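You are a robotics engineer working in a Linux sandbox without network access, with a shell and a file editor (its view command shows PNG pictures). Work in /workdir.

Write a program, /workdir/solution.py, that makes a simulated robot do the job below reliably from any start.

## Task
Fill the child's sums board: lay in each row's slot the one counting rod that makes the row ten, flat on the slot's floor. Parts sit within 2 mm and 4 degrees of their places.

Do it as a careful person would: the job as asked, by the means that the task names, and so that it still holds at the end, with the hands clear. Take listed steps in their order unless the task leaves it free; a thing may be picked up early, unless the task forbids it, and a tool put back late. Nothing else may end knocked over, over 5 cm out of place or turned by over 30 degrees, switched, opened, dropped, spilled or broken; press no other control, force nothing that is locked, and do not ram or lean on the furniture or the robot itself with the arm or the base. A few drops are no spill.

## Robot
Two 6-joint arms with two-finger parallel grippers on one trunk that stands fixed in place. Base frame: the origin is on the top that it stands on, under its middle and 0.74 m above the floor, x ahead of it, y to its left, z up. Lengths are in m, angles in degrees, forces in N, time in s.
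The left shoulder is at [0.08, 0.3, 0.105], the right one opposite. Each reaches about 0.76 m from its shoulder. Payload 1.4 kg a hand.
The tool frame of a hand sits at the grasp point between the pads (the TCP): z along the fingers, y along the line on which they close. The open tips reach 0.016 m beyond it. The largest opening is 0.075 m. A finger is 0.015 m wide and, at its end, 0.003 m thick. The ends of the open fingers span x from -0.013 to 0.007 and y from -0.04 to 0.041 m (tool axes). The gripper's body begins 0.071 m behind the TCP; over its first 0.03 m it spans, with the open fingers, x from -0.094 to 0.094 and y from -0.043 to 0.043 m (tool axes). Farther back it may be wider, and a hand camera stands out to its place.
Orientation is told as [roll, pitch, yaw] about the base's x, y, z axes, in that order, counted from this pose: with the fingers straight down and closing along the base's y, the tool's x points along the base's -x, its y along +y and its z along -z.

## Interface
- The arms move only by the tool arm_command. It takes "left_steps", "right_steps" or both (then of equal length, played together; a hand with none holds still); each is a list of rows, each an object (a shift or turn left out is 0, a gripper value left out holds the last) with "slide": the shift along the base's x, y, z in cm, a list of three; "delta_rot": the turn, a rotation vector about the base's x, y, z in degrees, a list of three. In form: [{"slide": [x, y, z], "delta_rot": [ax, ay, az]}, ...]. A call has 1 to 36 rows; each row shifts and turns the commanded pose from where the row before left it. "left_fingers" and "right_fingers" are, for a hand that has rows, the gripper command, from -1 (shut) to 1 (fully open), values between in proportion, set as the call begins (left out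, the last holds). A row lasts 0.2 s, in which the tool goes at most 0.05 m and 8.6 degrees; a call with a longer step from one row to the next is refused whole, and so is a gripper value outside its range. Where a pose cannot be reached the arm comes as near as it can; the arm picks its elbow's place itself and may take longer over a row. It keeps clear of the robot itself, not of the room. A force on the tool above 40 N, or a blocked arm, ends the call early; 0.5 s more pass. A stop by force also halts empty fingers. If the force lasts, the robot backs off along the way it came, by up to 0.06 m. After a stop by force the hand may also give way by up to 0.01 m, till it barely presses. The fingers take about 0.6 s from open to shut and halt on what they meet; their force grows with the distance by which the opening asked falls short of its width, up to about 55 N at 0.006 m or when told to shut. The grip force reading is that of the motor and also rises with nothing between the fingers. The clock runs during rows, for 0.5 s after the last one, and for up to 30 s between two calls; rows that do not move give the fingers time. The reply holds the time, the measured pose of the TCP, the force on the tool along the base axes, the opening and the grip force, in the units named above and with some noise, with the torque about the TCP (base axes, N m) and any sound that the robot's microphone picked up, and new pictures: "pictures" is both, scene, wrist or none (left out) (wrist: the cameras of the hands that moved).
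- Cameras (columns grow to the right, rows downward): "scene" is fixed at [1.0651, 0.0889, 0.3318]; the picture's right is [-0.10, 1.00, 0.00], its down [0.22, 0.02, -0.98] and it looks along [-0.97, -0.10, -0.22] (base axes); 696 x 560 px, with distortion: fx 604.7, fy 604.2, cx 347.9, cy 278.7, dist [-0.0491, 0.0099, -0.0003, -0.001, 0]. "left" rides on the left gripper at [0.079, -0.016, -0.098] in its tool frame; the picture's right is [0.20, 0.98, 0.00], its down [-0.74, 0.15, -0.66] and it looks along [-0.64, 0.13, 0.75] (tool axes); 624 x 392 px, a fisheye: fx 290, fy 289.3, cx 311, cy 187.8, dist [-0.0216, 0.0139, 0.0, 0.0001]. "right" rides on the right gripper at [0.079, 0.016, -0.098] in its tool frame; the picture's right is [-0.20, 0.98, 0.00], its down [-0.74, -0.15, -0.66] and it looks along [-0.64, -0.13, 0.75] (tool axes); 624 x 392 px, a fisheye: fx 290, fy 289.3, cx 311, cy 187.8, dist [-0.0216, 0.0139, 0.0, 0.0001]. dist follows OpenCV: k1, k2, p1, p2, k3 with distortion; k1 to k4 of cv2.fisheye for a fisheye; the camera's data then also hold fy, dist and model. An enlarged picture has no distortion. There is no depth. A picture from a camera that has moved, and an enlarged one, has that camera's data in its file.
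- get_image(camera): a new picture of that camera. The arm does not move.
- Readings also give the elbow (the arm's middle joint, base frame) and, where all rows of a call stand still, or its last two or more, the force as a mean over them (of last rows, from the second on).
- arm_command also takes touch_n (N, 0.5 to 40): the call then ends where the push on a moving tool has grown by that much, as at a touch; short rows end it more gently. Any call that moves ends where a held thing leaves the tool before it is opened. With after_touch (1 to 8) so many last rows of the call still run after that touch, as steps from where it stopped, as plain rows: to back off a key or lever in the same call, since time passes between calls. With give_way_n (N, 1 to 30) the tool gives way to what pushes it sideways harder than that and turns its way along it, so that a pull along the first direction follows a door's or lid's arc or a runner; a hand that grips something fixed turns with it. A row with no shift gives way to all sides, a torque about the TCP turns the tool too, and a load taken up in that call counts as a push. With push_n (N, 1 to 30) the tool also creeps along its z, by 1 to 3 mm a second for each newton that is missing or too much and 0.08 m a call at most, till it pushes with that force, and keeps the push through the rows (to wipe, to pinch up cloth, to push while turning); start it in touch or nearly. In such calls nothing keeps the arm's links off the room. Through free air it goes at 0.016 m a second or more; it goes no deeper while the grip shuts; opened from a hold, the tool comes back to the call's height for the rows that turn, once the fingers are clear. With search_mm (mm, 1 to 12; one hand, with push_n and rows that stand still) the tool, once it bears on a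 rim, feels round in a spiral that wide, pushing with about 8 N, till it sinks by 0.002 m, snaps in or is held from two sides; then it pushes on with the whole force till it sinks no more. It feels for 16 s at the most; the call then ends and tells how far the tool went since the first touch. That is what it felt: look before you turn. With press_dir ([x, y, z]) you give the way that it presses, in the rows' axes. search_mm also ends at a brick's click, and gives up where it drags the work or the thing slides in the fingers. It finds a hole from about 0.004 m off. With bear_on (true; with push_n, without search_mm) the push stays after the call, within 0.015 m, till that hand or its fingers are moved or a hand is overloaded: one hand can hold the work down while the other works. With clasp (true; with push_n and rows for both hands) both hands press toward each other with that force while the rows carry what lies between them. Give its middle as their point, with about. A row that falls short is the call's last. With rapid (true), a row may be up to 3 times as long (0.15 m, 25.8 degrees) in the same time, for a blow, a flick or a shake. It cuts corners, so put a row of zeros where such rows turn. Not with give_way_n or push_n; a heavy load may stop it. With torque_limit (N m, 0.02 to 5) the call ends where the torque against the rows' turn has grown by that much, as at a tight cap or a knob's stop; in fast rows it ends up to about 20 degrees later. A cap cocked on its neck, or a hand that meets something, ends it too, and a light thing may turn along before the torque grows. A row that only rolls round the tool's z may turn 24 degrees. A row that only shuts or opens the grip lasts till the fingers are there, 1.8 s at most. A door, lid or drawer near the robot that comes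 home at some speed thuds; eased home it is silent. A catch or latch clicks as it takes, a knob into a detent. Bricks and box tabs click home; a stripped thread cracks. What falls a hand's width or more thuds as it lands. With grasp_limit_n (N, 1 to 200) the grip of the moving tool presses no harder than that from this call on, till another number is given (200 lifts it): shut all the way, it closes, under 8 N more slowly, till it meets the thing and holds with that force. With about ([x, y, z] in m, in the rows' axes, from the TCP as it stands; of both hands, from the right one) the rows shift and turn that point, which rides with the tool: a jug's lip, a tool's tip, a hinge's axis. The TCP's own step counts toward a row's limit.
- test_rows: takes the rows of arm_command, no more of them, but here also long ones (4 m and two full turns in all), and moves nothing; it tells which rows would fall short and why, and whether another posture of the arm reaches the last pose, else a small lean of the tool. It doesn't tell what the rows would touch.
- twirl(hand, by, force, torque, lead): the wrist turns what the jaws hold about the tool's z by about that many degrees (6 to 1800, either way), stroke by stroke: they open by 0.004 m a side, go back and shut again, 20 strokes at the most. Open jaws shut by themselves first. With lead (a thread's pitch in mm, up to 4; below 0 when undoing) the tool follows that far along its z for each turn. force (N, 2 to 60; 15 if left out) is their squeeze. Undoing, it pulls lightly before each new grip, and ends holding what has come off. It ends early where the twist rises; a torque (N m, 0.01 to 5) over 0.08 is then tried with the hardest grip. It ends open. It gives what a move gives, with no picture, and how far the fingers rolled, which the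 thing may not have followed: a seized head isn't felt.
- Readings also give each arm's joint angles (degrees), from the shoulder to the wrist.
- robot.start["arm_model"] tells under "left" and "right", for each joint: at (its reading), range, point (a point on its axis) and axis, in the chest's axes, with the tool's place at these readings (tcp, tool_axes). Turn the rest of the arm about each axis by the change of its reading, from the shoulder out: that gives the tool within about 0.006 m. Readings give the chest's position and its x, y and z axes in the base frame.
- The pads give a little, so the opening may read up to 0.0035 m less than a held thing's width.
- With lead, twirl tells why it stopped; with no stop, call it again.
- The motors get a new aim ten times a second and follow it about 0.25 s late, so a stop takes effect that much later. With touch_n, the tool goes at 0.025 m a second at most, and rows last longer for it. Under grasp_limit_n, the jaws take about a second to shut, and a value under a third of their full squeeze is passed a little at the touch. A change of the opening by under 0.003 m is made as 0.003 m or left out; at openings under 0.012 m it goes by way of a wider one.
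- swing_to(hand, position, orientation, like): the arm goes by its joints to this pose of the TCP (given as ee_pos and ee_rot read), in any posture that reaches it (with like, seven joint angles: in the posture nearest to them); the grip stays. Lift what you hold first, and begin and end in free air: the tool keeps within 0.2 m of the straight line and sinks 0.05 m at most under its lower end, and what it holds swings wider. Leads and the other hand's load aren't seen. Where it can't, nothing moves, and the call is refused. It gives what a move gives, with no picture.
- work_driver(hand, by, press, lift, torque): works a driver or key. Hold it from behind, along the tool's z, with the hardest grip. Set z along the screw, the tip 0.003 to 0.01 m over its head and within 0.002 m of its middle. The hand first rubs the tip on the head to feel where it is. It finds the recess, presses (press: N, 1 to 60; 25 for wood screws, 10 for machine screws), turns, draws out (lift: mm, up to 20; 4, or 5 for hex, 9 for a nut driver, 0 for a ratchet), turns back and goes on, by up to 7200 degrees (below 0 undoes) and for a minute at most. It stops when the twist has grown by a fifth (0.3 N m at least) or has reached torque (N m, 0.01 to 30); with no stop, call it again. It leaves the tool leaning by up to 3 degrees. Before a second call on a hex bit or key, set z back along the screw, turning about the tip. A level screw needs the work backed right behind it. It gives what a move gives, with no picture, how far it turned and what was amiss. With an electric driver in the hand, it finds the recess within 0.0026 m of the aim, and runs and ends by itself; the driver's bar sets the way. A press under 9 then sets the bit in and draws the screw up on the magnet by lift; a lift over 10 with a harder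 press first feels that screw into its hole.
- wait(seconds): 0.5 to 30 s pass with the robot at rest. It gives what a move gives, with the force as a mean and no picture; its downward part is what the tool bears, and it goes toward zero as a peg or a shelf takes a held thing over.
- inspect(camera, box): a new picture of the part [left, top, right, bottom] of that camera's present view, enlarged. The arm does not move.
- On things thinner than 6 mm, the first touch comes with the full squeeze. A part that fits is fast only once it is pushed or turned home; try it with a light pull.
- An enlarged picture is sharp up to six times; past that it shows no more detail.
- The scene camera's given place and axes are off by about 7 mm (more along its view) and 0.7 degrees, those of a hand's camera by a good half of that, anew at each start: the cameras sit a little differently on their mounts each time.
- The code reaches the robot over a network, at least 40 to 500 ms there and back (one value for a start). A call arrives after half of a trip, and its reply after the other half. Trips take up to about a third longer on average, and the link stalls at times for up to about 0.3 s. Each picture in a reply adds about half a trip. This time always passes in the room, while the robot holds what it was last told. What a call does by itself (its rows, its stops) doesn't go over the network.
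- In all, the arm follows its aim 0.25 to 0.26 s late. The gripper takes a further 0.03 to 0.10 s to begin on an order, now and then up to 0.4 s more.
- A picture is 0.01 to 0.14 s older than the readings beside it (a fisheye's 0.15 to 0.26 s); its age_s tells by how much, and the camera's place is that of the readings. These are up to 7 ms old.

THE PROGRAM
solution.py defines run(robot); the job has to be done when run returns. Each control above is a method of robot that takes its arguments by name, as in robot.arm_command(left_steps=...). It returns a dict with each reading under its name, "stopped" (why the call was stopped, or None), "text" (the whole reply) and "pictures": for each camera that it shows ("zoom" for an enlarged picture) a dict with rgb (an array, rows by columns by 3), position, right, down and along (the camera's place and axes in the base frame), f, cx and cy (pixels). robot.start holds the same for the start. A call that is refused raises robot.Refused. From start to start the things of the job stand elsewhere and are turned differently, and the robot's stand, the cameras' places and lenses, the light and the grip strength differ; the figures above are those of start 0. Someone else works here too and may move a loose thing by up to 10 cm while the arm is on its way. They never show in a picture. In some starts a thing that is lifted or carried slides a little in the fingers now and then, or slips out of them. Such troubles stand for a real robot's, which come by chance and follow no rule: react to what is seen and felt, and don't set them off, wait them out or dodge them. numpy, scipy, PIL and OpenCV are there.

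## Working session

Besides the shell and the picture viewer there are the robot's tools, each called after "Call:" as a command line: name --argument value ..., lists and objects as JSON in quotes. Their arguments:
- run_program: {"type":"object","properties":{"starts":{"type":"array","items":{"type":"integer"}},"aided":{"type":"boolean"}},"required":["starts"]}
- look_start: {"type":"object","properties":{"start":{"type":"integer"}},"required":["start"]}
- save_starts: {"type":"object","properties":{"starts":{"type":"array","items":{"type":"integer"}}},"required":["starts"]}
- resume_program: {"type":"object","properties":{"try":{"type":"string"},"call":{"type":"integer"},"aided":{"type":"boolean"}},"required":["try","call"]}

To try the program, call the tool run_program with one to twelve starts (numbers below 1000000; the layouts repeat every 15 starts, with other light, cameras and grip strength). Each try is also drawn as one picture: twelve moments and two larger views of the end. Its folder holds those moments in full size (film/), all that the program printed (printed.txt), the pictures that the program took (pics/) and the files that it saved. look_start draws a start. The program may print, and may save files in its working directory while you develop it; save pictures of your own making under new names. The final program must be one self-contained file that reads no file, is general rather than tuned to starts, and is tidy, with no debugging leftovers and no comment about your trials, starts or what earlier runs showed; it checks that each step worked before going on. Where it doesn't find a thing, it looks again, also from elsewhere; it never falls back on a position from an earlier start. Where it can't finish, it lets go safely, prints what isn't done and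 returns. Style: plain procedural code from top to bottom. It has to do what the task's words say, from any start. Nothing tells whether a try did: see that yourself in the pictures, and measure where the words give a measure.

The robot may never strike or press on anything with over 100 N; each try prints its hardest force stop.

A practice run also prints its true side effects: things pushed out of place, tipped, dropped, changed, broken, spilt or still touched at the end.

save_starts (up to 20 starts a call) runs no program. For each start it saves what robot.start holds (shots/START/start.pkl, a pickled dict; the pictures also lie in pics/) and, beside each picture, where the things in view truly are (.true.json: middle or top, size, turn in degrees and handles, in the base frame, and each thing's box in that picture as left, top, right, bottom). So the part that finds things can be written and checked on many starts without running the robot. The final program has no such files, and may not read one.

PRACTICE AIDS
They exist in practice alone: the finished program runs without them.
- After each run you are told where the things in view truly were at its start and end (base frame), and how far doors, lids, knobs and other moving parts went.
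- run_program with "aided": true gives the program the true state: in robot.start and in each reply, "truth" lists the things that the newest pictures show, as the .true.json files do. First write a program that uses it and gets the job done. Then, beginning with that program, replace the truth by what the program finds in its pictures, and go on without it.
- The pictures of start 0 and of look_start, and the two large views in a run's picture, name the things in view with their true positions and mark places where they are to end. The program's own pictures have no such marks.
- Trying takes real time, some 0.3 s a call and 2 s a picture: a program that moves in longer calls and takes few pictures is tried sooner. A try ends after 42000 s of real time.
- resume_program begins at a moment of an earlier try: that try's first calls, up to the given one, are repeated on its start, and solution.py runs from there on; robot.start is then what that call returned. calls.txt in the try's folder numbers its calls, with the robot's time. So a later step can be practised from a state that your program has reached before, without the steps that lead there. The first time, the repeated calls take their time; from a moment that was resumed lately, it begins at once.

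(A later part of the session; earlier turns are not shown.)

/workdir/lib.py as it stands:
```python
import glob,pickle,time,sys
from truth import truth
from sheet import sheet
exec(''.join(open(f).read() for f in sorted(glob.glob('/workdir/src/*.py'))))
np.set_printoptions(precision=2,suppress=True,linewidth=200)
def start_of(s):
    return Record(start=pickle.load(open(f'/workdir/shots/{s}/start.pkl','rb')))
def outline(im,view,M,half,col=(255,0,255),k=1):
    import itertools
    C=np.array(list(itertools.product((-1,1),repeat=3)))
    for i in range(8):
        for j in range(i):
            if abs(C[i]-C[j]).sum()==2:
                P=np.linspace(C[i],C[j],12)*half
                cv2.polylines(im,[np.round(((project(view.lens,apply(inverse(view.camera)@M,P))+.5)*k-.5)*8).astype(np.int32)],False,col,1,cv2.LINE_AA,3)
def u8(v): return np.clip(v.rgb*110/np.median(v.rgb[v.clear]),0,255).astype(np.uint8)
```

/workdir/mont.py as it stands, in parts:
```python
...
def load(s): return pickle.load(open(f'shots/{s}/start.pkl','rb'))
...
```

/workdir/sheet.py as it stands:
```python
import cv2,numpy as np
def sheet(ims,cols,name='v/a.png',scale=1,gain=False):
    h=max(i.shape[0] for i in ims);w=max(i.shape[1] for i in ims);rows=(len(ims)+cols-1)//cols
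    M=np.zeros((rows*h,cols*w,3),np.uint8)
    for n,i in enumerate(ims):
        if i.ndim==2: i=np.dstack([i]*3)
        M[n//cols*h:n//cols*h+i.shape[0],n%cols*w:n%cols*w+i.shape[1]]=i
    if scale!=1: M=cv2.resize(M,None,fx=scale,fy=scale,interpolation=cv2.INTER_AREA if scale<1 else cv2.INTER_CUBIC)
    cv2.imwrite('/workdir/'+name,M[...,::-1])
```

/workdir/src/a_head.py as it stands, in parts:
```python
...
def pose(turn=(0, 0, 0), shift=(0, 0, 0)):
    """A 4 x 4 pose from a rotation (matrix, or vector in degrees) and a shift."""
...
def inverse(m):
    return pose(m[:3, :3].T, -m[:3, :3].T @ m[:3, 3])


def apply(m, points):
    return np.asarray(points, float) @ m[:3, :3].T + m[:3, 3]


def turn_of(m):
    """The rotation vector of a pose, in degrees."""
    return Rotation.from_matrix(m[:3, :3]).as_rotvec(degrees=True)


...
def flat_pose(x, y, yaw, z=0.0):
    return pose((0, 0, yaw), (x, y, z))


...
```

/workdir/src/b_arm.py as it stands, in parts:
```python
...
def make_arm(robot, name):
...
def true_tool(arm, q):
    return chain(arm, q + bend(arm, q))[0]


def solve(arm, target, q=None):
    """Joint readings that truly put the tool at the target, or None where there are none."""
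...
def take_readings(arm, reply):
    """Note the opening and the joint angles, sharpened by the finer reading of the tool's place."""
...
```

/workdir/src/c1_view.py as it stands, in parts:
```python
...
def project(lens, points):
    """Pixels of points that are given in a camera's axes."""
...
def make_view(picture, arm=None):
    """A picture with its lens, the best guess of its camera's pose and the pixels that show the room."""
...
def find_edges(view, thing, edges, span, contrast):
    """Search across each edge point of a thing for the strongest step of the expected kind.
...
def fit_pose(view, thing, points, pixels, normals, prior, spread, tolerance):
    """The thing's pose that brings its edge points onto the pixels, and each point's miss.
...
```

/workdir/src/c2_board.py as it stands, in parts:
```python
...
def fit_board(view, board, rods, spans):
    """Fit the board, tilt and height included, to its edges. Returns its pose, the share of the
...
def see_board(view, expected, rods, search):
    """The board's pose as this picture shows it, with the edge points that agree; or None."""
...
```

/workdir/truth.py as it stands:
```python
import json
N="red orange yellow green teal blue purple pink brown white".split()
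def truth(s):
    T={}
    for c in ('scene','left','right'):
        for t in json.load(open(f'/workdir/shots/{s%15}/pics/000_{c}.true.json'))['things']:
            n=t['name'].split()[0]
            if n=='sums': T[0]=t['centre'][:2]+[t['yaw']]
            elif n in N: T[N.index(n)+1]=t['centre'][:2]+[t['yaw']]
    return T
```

View /workdir/v/a.png

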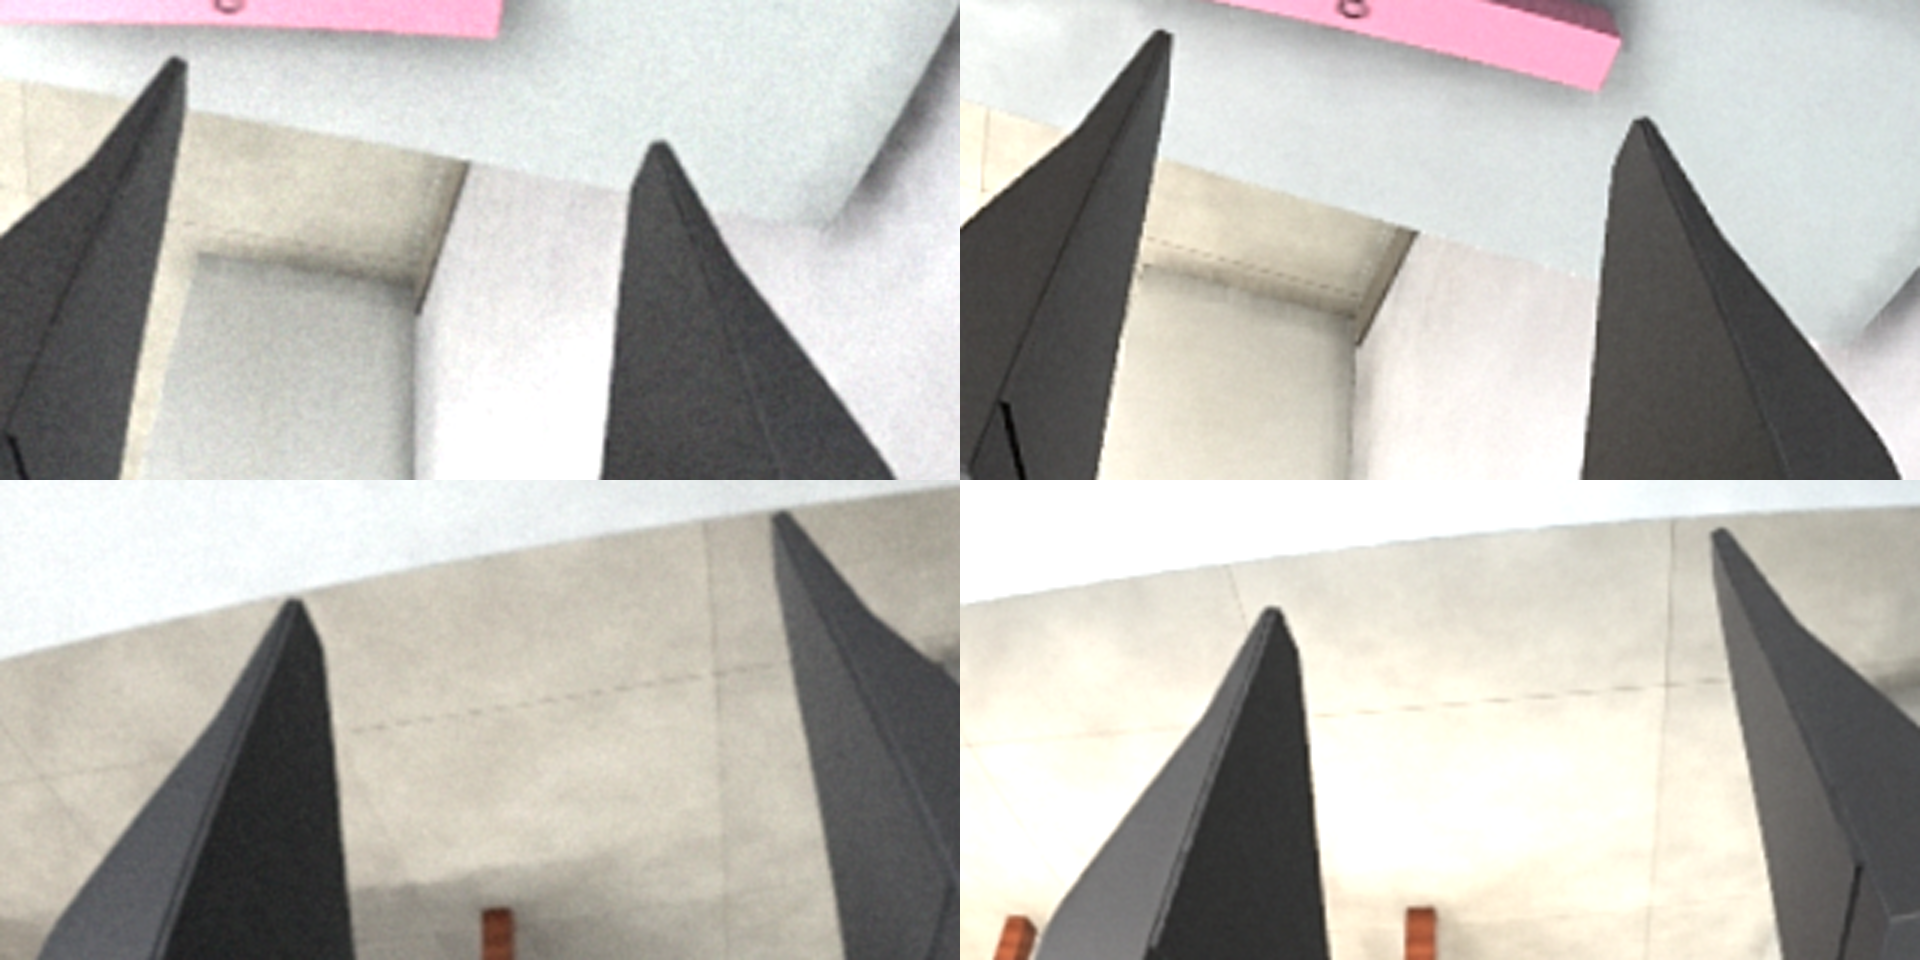

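```bash
cd /workdir && cat > t_lens.py <<'E'
from lib import *
import lib
for s in(27,20,14,9):
  obs=[]
  L=pickle.load(open(f'runs/005_start{s}/log.pkl','rb'));rb=start_of(s);B=flat_pose(*truth(s)[0])
  for i,(tag,h,q,qg,r) in enumerate(L):
        if h!='left' or tag[0]=='rod': continue
        a=make_arm(rb,h);take_readings(a,r);v=make_view(r['pictures'][h],a)
        f=see_board(v,None if tag[0]=='survey' else B,{},True)
        if f is None: continue
        keep={}
        fe=find_edges
        def spy(*x): keep['a']=x;keep['r']=fe(*x);return keep['r']
        lib.find_edges=spy;b,sh,_=fit_board(v,f[0],{},(.0015,));lib.find_edges=fe
        if sh<.5: continue
        e=keep['a'][2];px,n,sc,vis=keep['r'];g=vis&(sc>.3)
        obs.append((v,b,e[g],px[g],n[g]))
  g=np.zeros(5);X=[np.zeros(6) for o in obs]
  for it in range(6):
    H=np.eye(5)*1e-3;rhs=np.zeros(5);al=[]
    for i,(v,b,e,px,n) in enumerate(obs):
        def f(x):
            l=dict(v.lens);l['f']+=x[6];l['fy']+=x[7];l['cx']+=x[8];l['cy']+=x[9];l['dist']=np.array(l['dist'])+[x[10]*.01,0,0,0]
            return ((project(l,apply(inverse(v.camera)@b@pose(x[:3],x[3:6]/1000),e[:,:3]))-px)*n).sum(1)
        x=np.r_[X[i],g];r=f(x);Jm=np.array([(f(x+d*.01)-r)/.01 for d in np.eye(11)]).T;w=1/(1+(r/.5)**2)
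        A=Jm.T*w@Jm;c=Jm.T*w@r;Ai=np.linalg.inv(A[:6,:6]);X[i]=X[i]-Ai@c[:6]
        H+=A[6:,6:]-A[6:,:6]@Ai@A[:6,6:];rhs+=c[6:]-A[6:,:6]@Ai@c[:6];al+=list(abs(r))
    g-=np.linalg.solve(H,rhs)
    if it==0: m0=np.median(al)
  print(s,len(obs),m0,np.median(al),g,{k:v.lens[k] for k in('f','fy','cx','cy','dist')})
E
python t_lens.py
cat > t_back.py <<'E'
from lib import *
O=pickle.load(open('boardobs.pkl','rb'))
for s in(14,2,8,9,20,27):
    rb=start_of(s);T=truth(s);B=flat_pose(*T[0]);L=pickle.load(open(f'runs/005_start{s}/log.pkl','rb'))
    for h in('left',):
        a=make_arm(rb,h);m0=a.mount.copy()
        prev=a.q.copy();D={};n=0
        for i,l in enumerate(L):
            if l[1]==h:
                if n==3 or (n>3 and L[i-1][1]!=h): prev=np.array([0,-10,95,85,90,0.])
                D[i]=np.clip((l[2]-prev)/.4,-1,1);prev=l[2];n+=1
        ob=[v+(D[k[1]],) for k,v in O.items() if k[0]==s and v[0]==h and v[4]>300 and v[5][0]!='rod']
        if len(ob)<7: continue
        for name,sb,sg in (('none',1e-3,1e-5),('base',5,1e-5),('gain',1e-3,.02)):
          def res(x,full=False):
            a.offsets=x[:6];a.sag=np.r_[0,x[6:10],0];M=m0@pose(x[10:13],x[13:16]/1000);r=[]
            Bx=B@flat_pose(x[16]/1000,x[17]/1000,x[18])
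            for _,q,CB,c,n,tag,d in ob:
                E=inverse(Bx)@pose(np.r_[x[22:24],0]/5,x[19:22]/1000)@true_tool(a,q-d*[.22,.1,.1,.1,.1,.1]+x[24:30]*(q-a.at))@M@CB
                r.append(np.r_[(apply(E,c)-c)*1000,turn_of(E)])
            r=np.array(r)
            if full: return r
            return np.r_[(r/[.5,.5,.5,.1,.1,.1]).ravel(),x/np.r_[[2]*6,[8]*4,[.4]*3,[3]*3,[.5,.5,.5],[sb]*5,[sg]*6]]
          f=least_squares(res,np.zeros(30),loss='soft_l1',x_scale='jac');x=f.x;r=res(x,True)
          print(s,name,round(f.cost,1),'off',x[:6],'sag',x[6:10],x[19:24] if name=='base' else x[24:]*100,'rms',r.std(0))
E
python t_back.py
```

```text
27 9 0.08994633896569783 0.1212452010399338 [ 0.39 -0.    0.1   0.28 -0.07] {'f': 290.0, 'fy': 289.3, 'cx': 311.0, 'cy': 187.8, 'dist': array([-0.02,  0.01,  0.  ,  0.  ])}
20 11 0.08199053504633652 0.15803857713574776 [ 0.97  0.83  0.46  0.4  -0.18] {'f': 290.0, 'fy': 289.3, 'cx': 311.0, 'cy': 187.8, 'dist': array([-0.02,  0.01,  0.  ,  0.  ])}
14 9 0.14155081407758618 0.4892927046977389 [ 0.25 -0.61  0.83  0.54 -0.04] {'f': 290.0, 'fy': 289.3, 'cx': 311.0, 'cy': 187.8, 'dist': array([-0.02,  0.01,  0.  ,  0.  ])}
9 12 0.09589597882013445 0.1600783881897854 [ 0.75  0.85  0.34  0.15 -0.08] {'f': 290.0, 'fy': 289.3, 'cx': 311.0, 'cy': 187.8, 'dist': array([-0.02,  0.01,  0.  ,  0.  ])}
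14 none 57.0 off [-1.25  0.34  1.73  2.56 -0.74 -3.64] sag [  0.29 -13.85   4.     1.63] [ 0. -0.  0. -0. -0.  0.] rms [1.52 0.35 0.66 0.21 0.16 0.23]
14 base 35.9 off [-0.38 -0.59  0.75  2.36 -1.31 -3.57] sag [ 0.9  -6.8   3.07  1.3 ] [  7.67   0.07 -11.3    3.11  -0.83] rms [0.81 0.31 0.58 0.1  0.1  0.25]
14 gain 49.5 off [-1.55  0.07 -0.97  3.19 -0.41 -3.58] sag [ 1.27 -5.46 13.52  0.35] [-0.16  0.93  2.02  0.86 -0.52  0.29] rms [1.06 0.3  0.54 0.19 0.13 0.24]
2 none 34.6 off [ 0.04 -0.95 -0.02  0.16  0.86  1.02] sag [ 1.77  1.53 11.41  8.43] [-0.  0.  0. -0. -0. -0.] rms [0.69 0.2  0.24 0.08 0.18 0.08]
2 base 17.3 off [ 0.44 -0.19 -0.48  0.23  0.9   1.09] sag [1.25 3.06 9.11 4.97] [ 2.9   0.75 -1.75 -0.79 -2.61] rms [0.63 0.18 0.16 0.04 0.08 0.07]
2 gain 29.9 off [ 0.33 -0.75 -1.05  0.58  0.87  1.  ] sag [1.42 3.52 9.04 0.8 ] [-0.32  0.17  0.29 -0.12 -1.43  0.01] rms [0.63 0.2  0.19 0.08 0.17 0.07]
8 none 76.2 off [ 2.43 -0.9  -0.6  -3.59 -0.46 -1.77] sag [ 1.57  0.49 13.49  8.91] [-0.  0.  0.  0. -0. -0.] rms [0.5  0.79 0.35 0.07 0.16 0.11]
8 base 32.4 off [-0.17  0.02 -1.04 -3.59 -0.5  -1.75] sag [ 0.7   1.31 12.71 11.53] [-17.76  -1.52   0.23  -0.24  -2.1 ] rms [0.5  0.75 0.35 0.09 0.06 0.12]
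8 gain 74.0 off [ 2.5  -0.33 -1.36 -3.45 -0.45 -1.77] sag [ 0.26  2.51 11.25  2.26] [-0.2   0.49  0.12  0.12 -0.62 -0.05] rms [0.51 0.73 0.35 0.08 0.15 0.1 ]
9 none 83.0 off [ 0.47 -1.87  0.07 -3.96 -0.52 -0.7 ] sag [ 3.51  1.94  6.25 -3.8 ] [ 0.  0. -0.  0.  0. -0.] rms [0.73 0.53 0.6  0.12 0.32 0.17]
9 base 32.7 off [ 0.17 -0.38  0.02 -3.8  -1.1  -0.82] sag [ 1.95  0.62  2.84 -3.28] [-12.93   4.12  -1.75   2.36  -4.89] rms [0.45 0.3  0.39 0.1  0.09 0.17]
9 gain 79.9 off [ 0.45 -1.16  0.71 -4.11 -0.46 -0.69] sag [ 0.86 -0.11  1.56 -1.96] [ 0.06  0.86 -0.39  0.03  1.9  -0.06] rms [0.7  0.51 0.64 0.12 0.31 0.16]
20 none 44.5 off [-0.7   0.49  1.68  1.49 -0.29  2.17] sag [-1.06 -4.71 10.85  0.8 ] [-0.  0.  0.  0. -0. -0.] rms [0.64 0.4  0.68 0.17 0.11 0.1 ]
20 base 23.1 off [-0.46  0.48  1.41  1.88 -0.49  1.88] sag [ 0.06 -3.55 13.28  1.45] [ 7.91  0.41 -3.2  -0.68 -3.18] rms [0.54 0.39 0.31 0.12 0.07 0.1 ]
20 gain 41.8 off [-0.75  0.76  0.85  1.65 -0.05  2.18] sag [-1.26 -2.7  11.89  0.16] [-0.31  0.24  0.5   1.17 -0.2  -0.11] rms [0.6  0.38 0.61 0.16 0.12 0.11]
27 none 57.3 off [ 0.24  0.66  1.08  2.06  1.21 -1.82] sag [ -0.14 -10.3   -3.1   -0.93] [-0.  0.  0. -0.  0. -0.] rms [0.65 1.01 1.1  0.22 0.21 0.1 ]
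27 base 21.3 off [-0.27  0.46  1.09  1.67  0.69 -2.59] sag [ 1.51 -4.18  3.07  0.18] [ 3.55 -5.67  0.86 -2.03 -5.02] rms [0.46 0.54 0.49 0.13 0.07 0.1 ]
27 gain 53.1 off [ 0.45  0.58 -0.37  2.18  1.38 -1.93] sag [ 0.4  -5.63 -1.26 -0.98] [-0.69  0.13  0.82  0.79  0.38  0.27] rms [0.58 0.79 0.91 0.22 0.21 0.17]
```

```bash
cd /workdir && cat > t_fing.py <<'E'
from lib import *
def fedges(p,opening):
    p=p/1000;E=[]
    for s in(-1,1):
        h=opening/2
        for a,b,inw in (((p[0],0,.012),(p[1],0,-.022),(1,0,0)),((.006,p[2],.014),(.006,p[3],0.0),(0,-1,0)),((.006,p[4],-.010),(.006,p[5],-.026),(0,-1,0)),((.005,0,p[6]),(-.003,0,p[6]),(0,0,-1))):
            f=lambda v:(v[0],s*(h+v[1]),v[2])
            a,b=np.array(f(a)),np.array(f(b));d=(b-a)/np.linalg.norm(b-a)
            E+=[np.r_[a+(b-a)*t,d,inw[0],s*inw[1],inw[2]] for t in np.linspace(0,1,14 if inw[2]==0 else 5)]
    return np.array(E)
def dark(o,i): return np.log((o.mean(-1)+10)/(i.mean(-1)+10))*(i.max(-1)<100)
p=np.array([-9,-38,3,7,11,21,16.])
V=[]
for s in range(40):
    rb=start_of(s)
    for h in('left','right'):
        a=make_arm(rb,h);v=make_view(rb.start['pictures'][h]);v.camera=a.mount.copy();v.op=a.opening;v.T=np.eye(4);v.s=s,h;V.append(v)
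for s in(14,2,8,9,20,27):
    L=pickle.load(open(f'runs/005_start{s}/log.pkl','rb'))
    for i in(8,12,16):
        tag,h,q,qg,r=L[i];a=make_arm(start_of(s),h);v=make_view(r['pictures'][h]);v.camera=a.mount.copy();v.op=r[h+'_opening'];v.T=np.eye(4);v.s=s,h;V.append(v)
for it,span in enumerate((.008,.005,.003,.002,.0015,.001)):
    H=np.diag(1/np.array([5,5,5,5,5,5,.2])**2);rhs=H@np.r_[np.zeros(6),p[6]-16];al=[]
    for v in V:
        e=fedges(p,v.op);px,n,sc,vis=find_edges(v,v.T,e,span,dark);g=sc>.25
        if v.op<.05: g&=~((e[:,6]>.5)|(e[:,8]<-.5))|(np.sign(e[:,1])!=np.sign(v.camera[1,3]))
        v.T,miss=fit_pose(v,v.T,e[g,:3],px[g],n[g],np.eye(4),[.4]*3+[.004]*3,max(.5,500*span));v.miss=miss
        def f(x): return ((project(v.lens,apply(inverse(v.camera)@pose(x[:3],x[3:6]/1000),fedges(x[6:],v.op)[g,:3]))-px[g])*n[g]).sum(1)
        x=np.r_[turn_of(v.T),v.T[:3,3]*1000,p];r=f(x);Jm=np.array([(f(x+d*.01)-r)/.01 for d in np.eye(13)]).T;w=1/(1+(r/max(.5,500*span))**2)
        A=Jm.T*w@Jm;c=Jm.T*w@r;P=np.diag(1/np.array([.4]*3+[2.5]*3)**2);A[:6,:6]+=P;c[:6]+=P@x[:6];Ai=np.linalg.inv(A[:6,:6])
        H+=A[6:,6:]-A[6:,:6]@Ai@A[:6,6:];rhs+=c[6:]-A[6:,:6]@Ai@c[:6];al+=list(abs(r))
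    p=p-np.linalg.solve(H,rhs);print(p,np.median(al))
X=np.array([np.r_[turn_of(v.T),v.T[:3,3]*1000] for v in V]);print(X[:80:2].mean(0),X[1:80:2].mean(0),X[:80].std(0),abs(X).max(0))
for v,x in list(zip(V,X))[80:]: print(v.s,x-[y for w,y in zip(V,X) if w.s==v.s][0],np.median(abs(v.miss)).round(2))
ims=[]
for v in(V[0],V[1],V[10],V[80]):
    im=cv2.resize(np.clip(v.rgb*1.3,0,255).astype(np.uint8),None,fx=3,fy=3,interpolation=cv2.INTER_CUBIC)
    for q in project(v.lens,apply(inverse(v.camera)@v.T,fedges(p,v.op)[:,:3])): cv2.circle(im,tuple(np.round(q*3+1).astype(int).tolist()),1,(255,0,0),-1)
    ims.append(im[380:840,450:1400])
sheet(ims,2)
E
python t_fing.py
```

```text
[-10.06 -34.2    2.04   4.55   5.27  11.86  15.6 ] 1.9243934469209556
[-10.1  -34.16   2.32   4.78   6.11  12.55  15.51] 0.41942003390892024
[ -9.91 -34.49   2.24   4.9    6.41  12.59  15.54] 0.2679099699208636
[ -9.99 -34.63   2.32   4.94   6.41  12.68  15.63] 0.22673963577721745
[ -9.98 -34.69   2.42   4.99   6.47  12.81  15.7 ] 0.1943652030642915
[ -9.93 -34.75   2.54   5.1    6.59  12.98  15.76] 0.16093193650231025
[0.03 0.   0.   0.96 0.77 0.37] [ 0.04  0.   -0.04  0.83  0.4  -0.36] [0.11 0.06 0.07 2.9  2.39 2.73] [0.27 0.14 0.17 8.09 5.82 7.79]
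(14, 'left') [-0.08 -0.04  0.04  1.91 -0.65 -3.27] 0.16
(14, 'right') [-0.06 -0.03  0.09  1.11  0.28 -1.61] 0.13
(14, 'left') [-0.01 -0.05  0.02  1.96 -0.67 -3.19] 0.2
(2, 'left') [ 0.03 -0.06 -0.09  0.59 -0.12 -0.91] 0.16
(2, 'left') [ 0.06 -0.06 -0.09  0.68 -0.14 -1.03] 0.18
(2, 'left') [-0.   -0.06 -0.07  0.72 -0.17 -1.07] 0.16
(8, 'left') [ 0.02 -0.04 -0.1   1.19 -0.35 -1.71] 0.18
(8, 'left') [ 0.03 -0.01 -0.1   1.29 -0.4  -2.02] 0.17
(8, 'left') [ 0.01 -0.   -0.05  1.13 -0.34 -1.81] 0.18
(9, 'left') [-0.23  0.08  0.07 -1.71  0.66  4.13] 0.52
(9, 'left') [-0.24  0.08  0.07 -1.69  0.66  3.99] 0.54
(9, 'left') [-0.21  0.11  0.09 -2.04  0.65  4.68] 0.53
(20, 'left') [-0.23 -0.03  0.04 -1.01  0.47  2.39] 0.28
(20, 'left') [-0.22 -0.05  0.02 -0.78  0.41  1.94] 0.27
(20, 'left') [-0.23 -0.05  0.03 -0.75  0.4   1.84] 0.27
(27, 'left') [ 0.08 -0.03 -0.1   1.53 -0.44 -2.44] 0.15
(27, 'right') [-0.02 -0.02  0.06  0.97  0.35 -1.36] 0.27
(27, 'left') [ 0.06 -0.04 -0.1   1.36 -0.37 -2.14] 0.16
```

View /workdir/v/a.png

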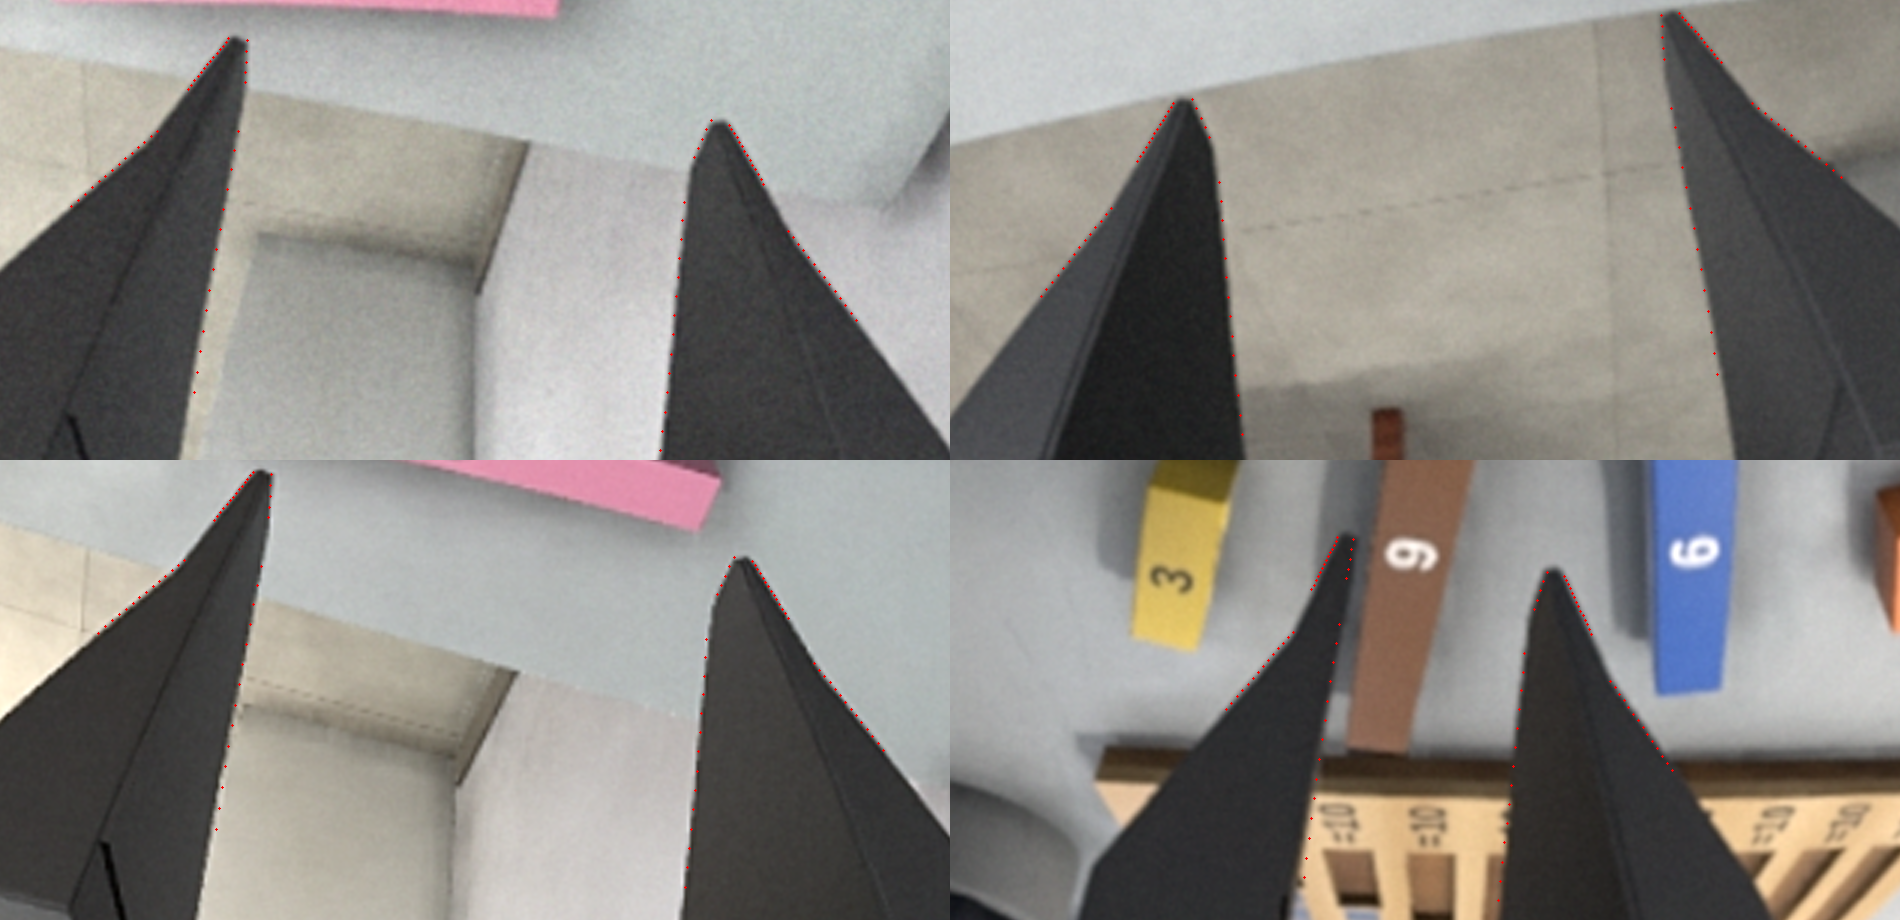

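```bash
cd /workdir && cat > t_fing2.py <<'E'
from lib import *
exec(open('t_fing.py').read().split('p=np.array([-9')[0])
p=np.array([-9.93,-34.75,2.54,5.1,6.59,12.98,15.8])
for s in(14,2,8,9,20,27):
    L=pickle.load(open(f'runs/005_start{s}/log.pkl','rb'));h='left';a=make_arm(start_of(s),h);obs=[];T=np.eye(4)
    for r in [start_of(s).start,L[0][4],L[1][4]]+[l[4] for l in L[6:] if l[1]==h][:3]:
        v=make_view(r['pictures'][h]);v.camera=a.mount.copy();op=r[h+'_opening']
        e=fedges(p,op)
        if obs: spans=(.002,)
        else: spans=(.008,.005,.003,.002,.001)
        for span in spans:
            px,n,sc,vis=find_edges(v,T,e,span,dark);g=sc>.25
            if op<.05: g&=~((e[:,6]>.5)|(e[:,8]<-.5))|(np.sign(e[:,1])!=np.sign(v.camera[1,3]))
            if op<.01: g&=abs(e[:,7])>.5
            if not obs: T,miss=fit_pose(v,T,e[g,:3],px[g],n[g],np.eye(4),[.4]*3+[.004]*3,max(.5,500*span))
        obs.append((v,op,g,px[g],n[g]))
    def f(x): return np.concatenate([((project(v.lens,apply(inverse(v.camera)@pose(x[:3],x[3:6]/1000),fedges(p,op+x[6+i]/1000)[g,:3]))-px)*n).sum(1)/.3 for i,(v,op,g,px,n) in enumerate(obs)]+[x/np.r_[[.4]*3,[3]*3,[2]*6]])
    x=least_squares(f,np.r_[turn_of(T),T[:3,3]*1000,np.zeros(6)],loss='soft_l1').x
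    print(s,T[:3,3]*1000,x[:6],'op',np.array([o[1] for o in obs])*1000,x[6:],np.median(abs(f(x)))*.3)
E
python t_fing2.py
```

```text
14 [-6.17  4.14  3.4 ] [ 0.46 -0.51 -0.24 -5.27  3.75  2.41] op [75.1 75.1  0.  32.  32.  32. ] [-1.14 -1.18 -1.42  0.04  0.04  0.01] 0.11762280975886757
2 [ 6.89  0.78 -0.85] [-0.03  0.11  0.13  8.26  0.48 -3.22] op [75. 75.  0. 32. 32. 32.] [-1.42 -1.42 -1.41 -0.24 -0.23 -0.25] 0.11819137459929174
8 [-1.13  2.43  1.68] [-0.19 -0.45 -0.07 -0.97  2.3   1.11] op [75.  75.   0.  31.9 31.9 31.9] [-0.19 -0.21 -1.47  0.41  0.43  0.51] 0.11654780673225773
9 [ 3.55 -2.27 -5.33] [ 0.44 -0.5  -0.07  4.13 -2.43 -6.61] op [74.9 74.9  0.  31.9 31.9 31.9] [-0.49 -0.52 -1.52  0.23  0.24  0.28] 0.12270193303595155
20 [ 5.22 -1.76 -3.04] [ 0.3  -0.25 -0.01  6.44 -2.02 -5.29] op [75. 75.  0. 32. 32. 32.] [-1.24 -1.24 -1.49 -0.15 -0.18 -0.2 ] 0.11241791285904984
27 [0.28 3.37 1.69] [-0.08 -0.51  0.12  1.76  2.98 -0.87] op [75.1 75.1  0.  31.8 31.8 31.8] [-1.49 -1.49 -1.44  0.03  0.02  0.02] 0.12537822954186095
```

```bash
cd /workdir && cat > t_fing3.py <<'E'
from lib import *
exec(open('t_fing.py').read().split('p=np.array([-9')[0])
p=np.array([-9.93,-34.75,2.54,5.1,6.59,12.98,15.8,0,0,0])
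G=[]
for s in range(40):
  for h in('left','right'):
    R=[start_of(s).start]
    if s in(14,2,8,9,20,27):
        L=[l for l in pickle.load(open(f'runs/005_start{s}/log.pkl','rb')) if l[1]==h];R+=[l[4] for l in L[1:2]+L[3:5]]
    a=make_arm(start_of(s),h);obs=[];T=np.eye(4)
    for r in R:
        v=make_view(r['pictures'][h]);v.camera=a.mount.copy();op=r[h+'_opening']
        e=fedges(p[:7],op)
        for span in (.002,) if obs else (.008,.005,.003,.002,.001):
            px,n,sc,vis=find_edges(v,T,e,span,dark);g=sc>.25
            if op<.05: g&=~((e[:,6]>.5)|(e[:,8]<-.5))|(np.sign(e[:,1])!=np.sign(v.camera[1,3]))
            if op<.01: g&=abs(e[:,7])>.5
            if not obs: T,miss=fit_pose(v,T,e[g,:3],px[g],n[g],np.eye(4),[.4]*3+[.004]*3,max(.5,500*span))
        obs.append((v,op,g,px[g],n[g]))
    G.append(Record(s=s,h=h,obs=obs,x=np.r_[turn_of(T),T[:3,3]*1000]))
def F(obs,x): return np.concatenate([((project(v.lens,apply(inverse(v.camera)@pose(x[:3],x[3:6]/1000),fedges(x[6:13],op+x[13+(op<.05)+(op<.01)]/1000)[g,:3]))-px)*n).sum(1)/.3 for (v,op,g,px,n) in obs])
P=np.diag(1/np.array([.4]*3+[3]*3)**2)
for it in range(5):
    H=np.diag(1/np.array([5,5,5,5,5,5,.2,1,1,1])**2);rhs=H@np.r_[np.zeros(6),p[6]-16,p[7:]];al=[]
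    for g in G:
        x=np.r_[g.x,p];r=F(g.obs,x);Jm=np.array([(F(g.obs,x+d*.01)-r)/.01 for d in np.eye(16)]).T;w=1/(1+(r/1.5)**2)
        A=Jm.T*w@Jm;c=Jm.T*w@r;A[:6,:6]+=P;c[:6]+=P@x[:6];Ai=np.linalg.inv(A[:6,:6]);g.k=Ai,c[:6],A[:6,6:]
        H+=A[6:,6:]-A[6:,:6]@Ai@A[:6,6:];rhs+=c[6:]-A[6:,:6]@Ai@c[:6];al+=list(abs(r))
    d=-np.linalg.solve(H,rhs);p=p+d
    for g in G: g.x=g.x-g.k[0]@(g.k[1]+g.k[2]@d)
    print(p,np.median(al)*.3)
X=np.array([g.x for g in G]);print(X[::2].mean(0),X[1::2].mean(0),X.std(0),abs(X).max(0))
for g in G:
    if len(g.obs)>1:
        x=least_squares(lambda x:np.r_[F(g.obs[:1],np.r_[x,p]),x/np.r_[[.4]*3,[3]*3]],g.x,loss='soft_l1').x
        print(g.s,g.h,g.x,x-g.x)
E
python t_fing3.py
```

```text
[-10.33 -35.28   2.55   5.05   6.45  12.84  16.04   0.54   0.66  -1.12] 0.185988796006928
[-10.39 -35.32   2.51   4.99   6.35  12.74  16.04   0.54   0.76  -1.26] 0.1198104442689294
[-10.42 -35.31   2.49   4.96   6.3   12.7   16.03   0.55   0.81  -1.27] 0.10780758485761034
[-10.45 -35.3    2.47   4.95   6.27  12.67  16.03   0.56   0.82  -1.26] 0.10584416196790758
[-10.46 -35.3    2.47   4.94   6.25  12.66  16.03   0.56   0.83  -1.25] 0.10495993626975453
[ 0.16 -0.26  0.28  1.07  0.94 -0.07] [ 0.07 -0.29 -0.18  0.59  0.11  0.08] [0.23 0.29 0.35 3.29 2.55 3.58] [0.59 0.89 0.79 8.28 5.71 8.85]
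2 left [-0.01  0.13  0.11  6.66  0.86 -0.23] [ 0.17 -0.07  0.52  0.19  0.25 -0.27]
2 right [ 0.17  0.16 -0.31 -4.08 -5.02  2.97] [ 0.4   1.17  0.11  4.97  5.02 -2.75]
8 left [-0.27 -0.67 -0.14 -1.5   2.43  2.18] [ 0.34  0.07  0.86  0.29  0.36 -0.32]
8 right [-0.18 -0.42  0.11  1.58  0.1   5.46] [-0.12  0.02 -0.36  0.08 -0.19  0.03]
9 left [ 0.41 -0.71 -0.09  3.35 -2.29 -5.19] [ 0.18 -0.03  0.52  0.12  0.25 -0.07]
9 right [ 0.59 -0.27  0.17 -0.45 -1.76  1.2 ] [-0.32 -0.   -0.76  0.19 -0.36 -0.06]
14 left [ 0.43 -0.53 -0.29 -6.85  4.14  5.15] [ 0.29  0.    0.86  0.37  0.32 -0.6 ]
14 right [-0.01 -0.24 -0.03 -2.44 -0.31  0.19] [-0.12  0.04 -0.41  0.16 -0.17 -0.2 ]
20 left [ 0.3  -0.3  -0.02  4.98 -1.73 -2.69] [ 0.16  0.    0.46  0.14  0.24 -0.06]
20 right [ 0.21 -0.28  0.7   1.57  0.97 -2.93] [-0.16 -0.02 -0.52  0.19 -0.23 -0.2 ]
27 left [-0.14 -0.46  0.03  0.06  3.42  2.19] [ 0.27 -0.04  0.71  0.11  0.32 -0.07]
27 right [-0.08 -0.7   0.43  0.5  -2.52 -0.8 ] [-0.27  0.04 -0.8   0.18 -0.36 -0.1 ]
```

```bash
cd /workdir && python - <<'E'
import json
for s in (5,20,35,12,27):
    T={}
    for c in ('scene','left','right'):
        for t in json.load(open(f'/workdir/shots/{s}/pics/000_{c}.true.json'))['things']: T[t['name'].split()[0]]=t['centre'][:2]+[t['yaw']]
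    print(s,len(T),T['sums'],T.get('pink'),T.get('green'))
E
cat > t_v.py <<'E'
from lib import *
ims=[start_of(2).start['pictures']['right']['rgb']]
L=pickle.load(open(f'runs/005_start20/log.pkl','rb'))
for i in (6,8,12,20,24): ims.append(L[i][4]['pictures'][L[i][1]]['rgb'])
sheet(ims,3)
E
python t_v.py
```

```text
5 11 [0.265, 0.077, 89.0] [0.423, 0.287, 89.0] [0.407, -0.129, 96.0]
20 11 [0.265, 0.077, 89.0] [0.423, 0.287, 89.0] [0.407, -0.129, 96.0]
35 11 [0.265, 0.077, 89.0] [0.423, 0.287, 89.0] [0.407, -0.129, 96.0]
12 11 [0.233, -0.006, 83.0] [0.418, 0.21, 84.0] [0.386, -0.231, 89.0]
27 11 [0.233, -0.006, 83.0] [0.418, 0.21, 84.0] [0.386, -0.231, 89.0]
```

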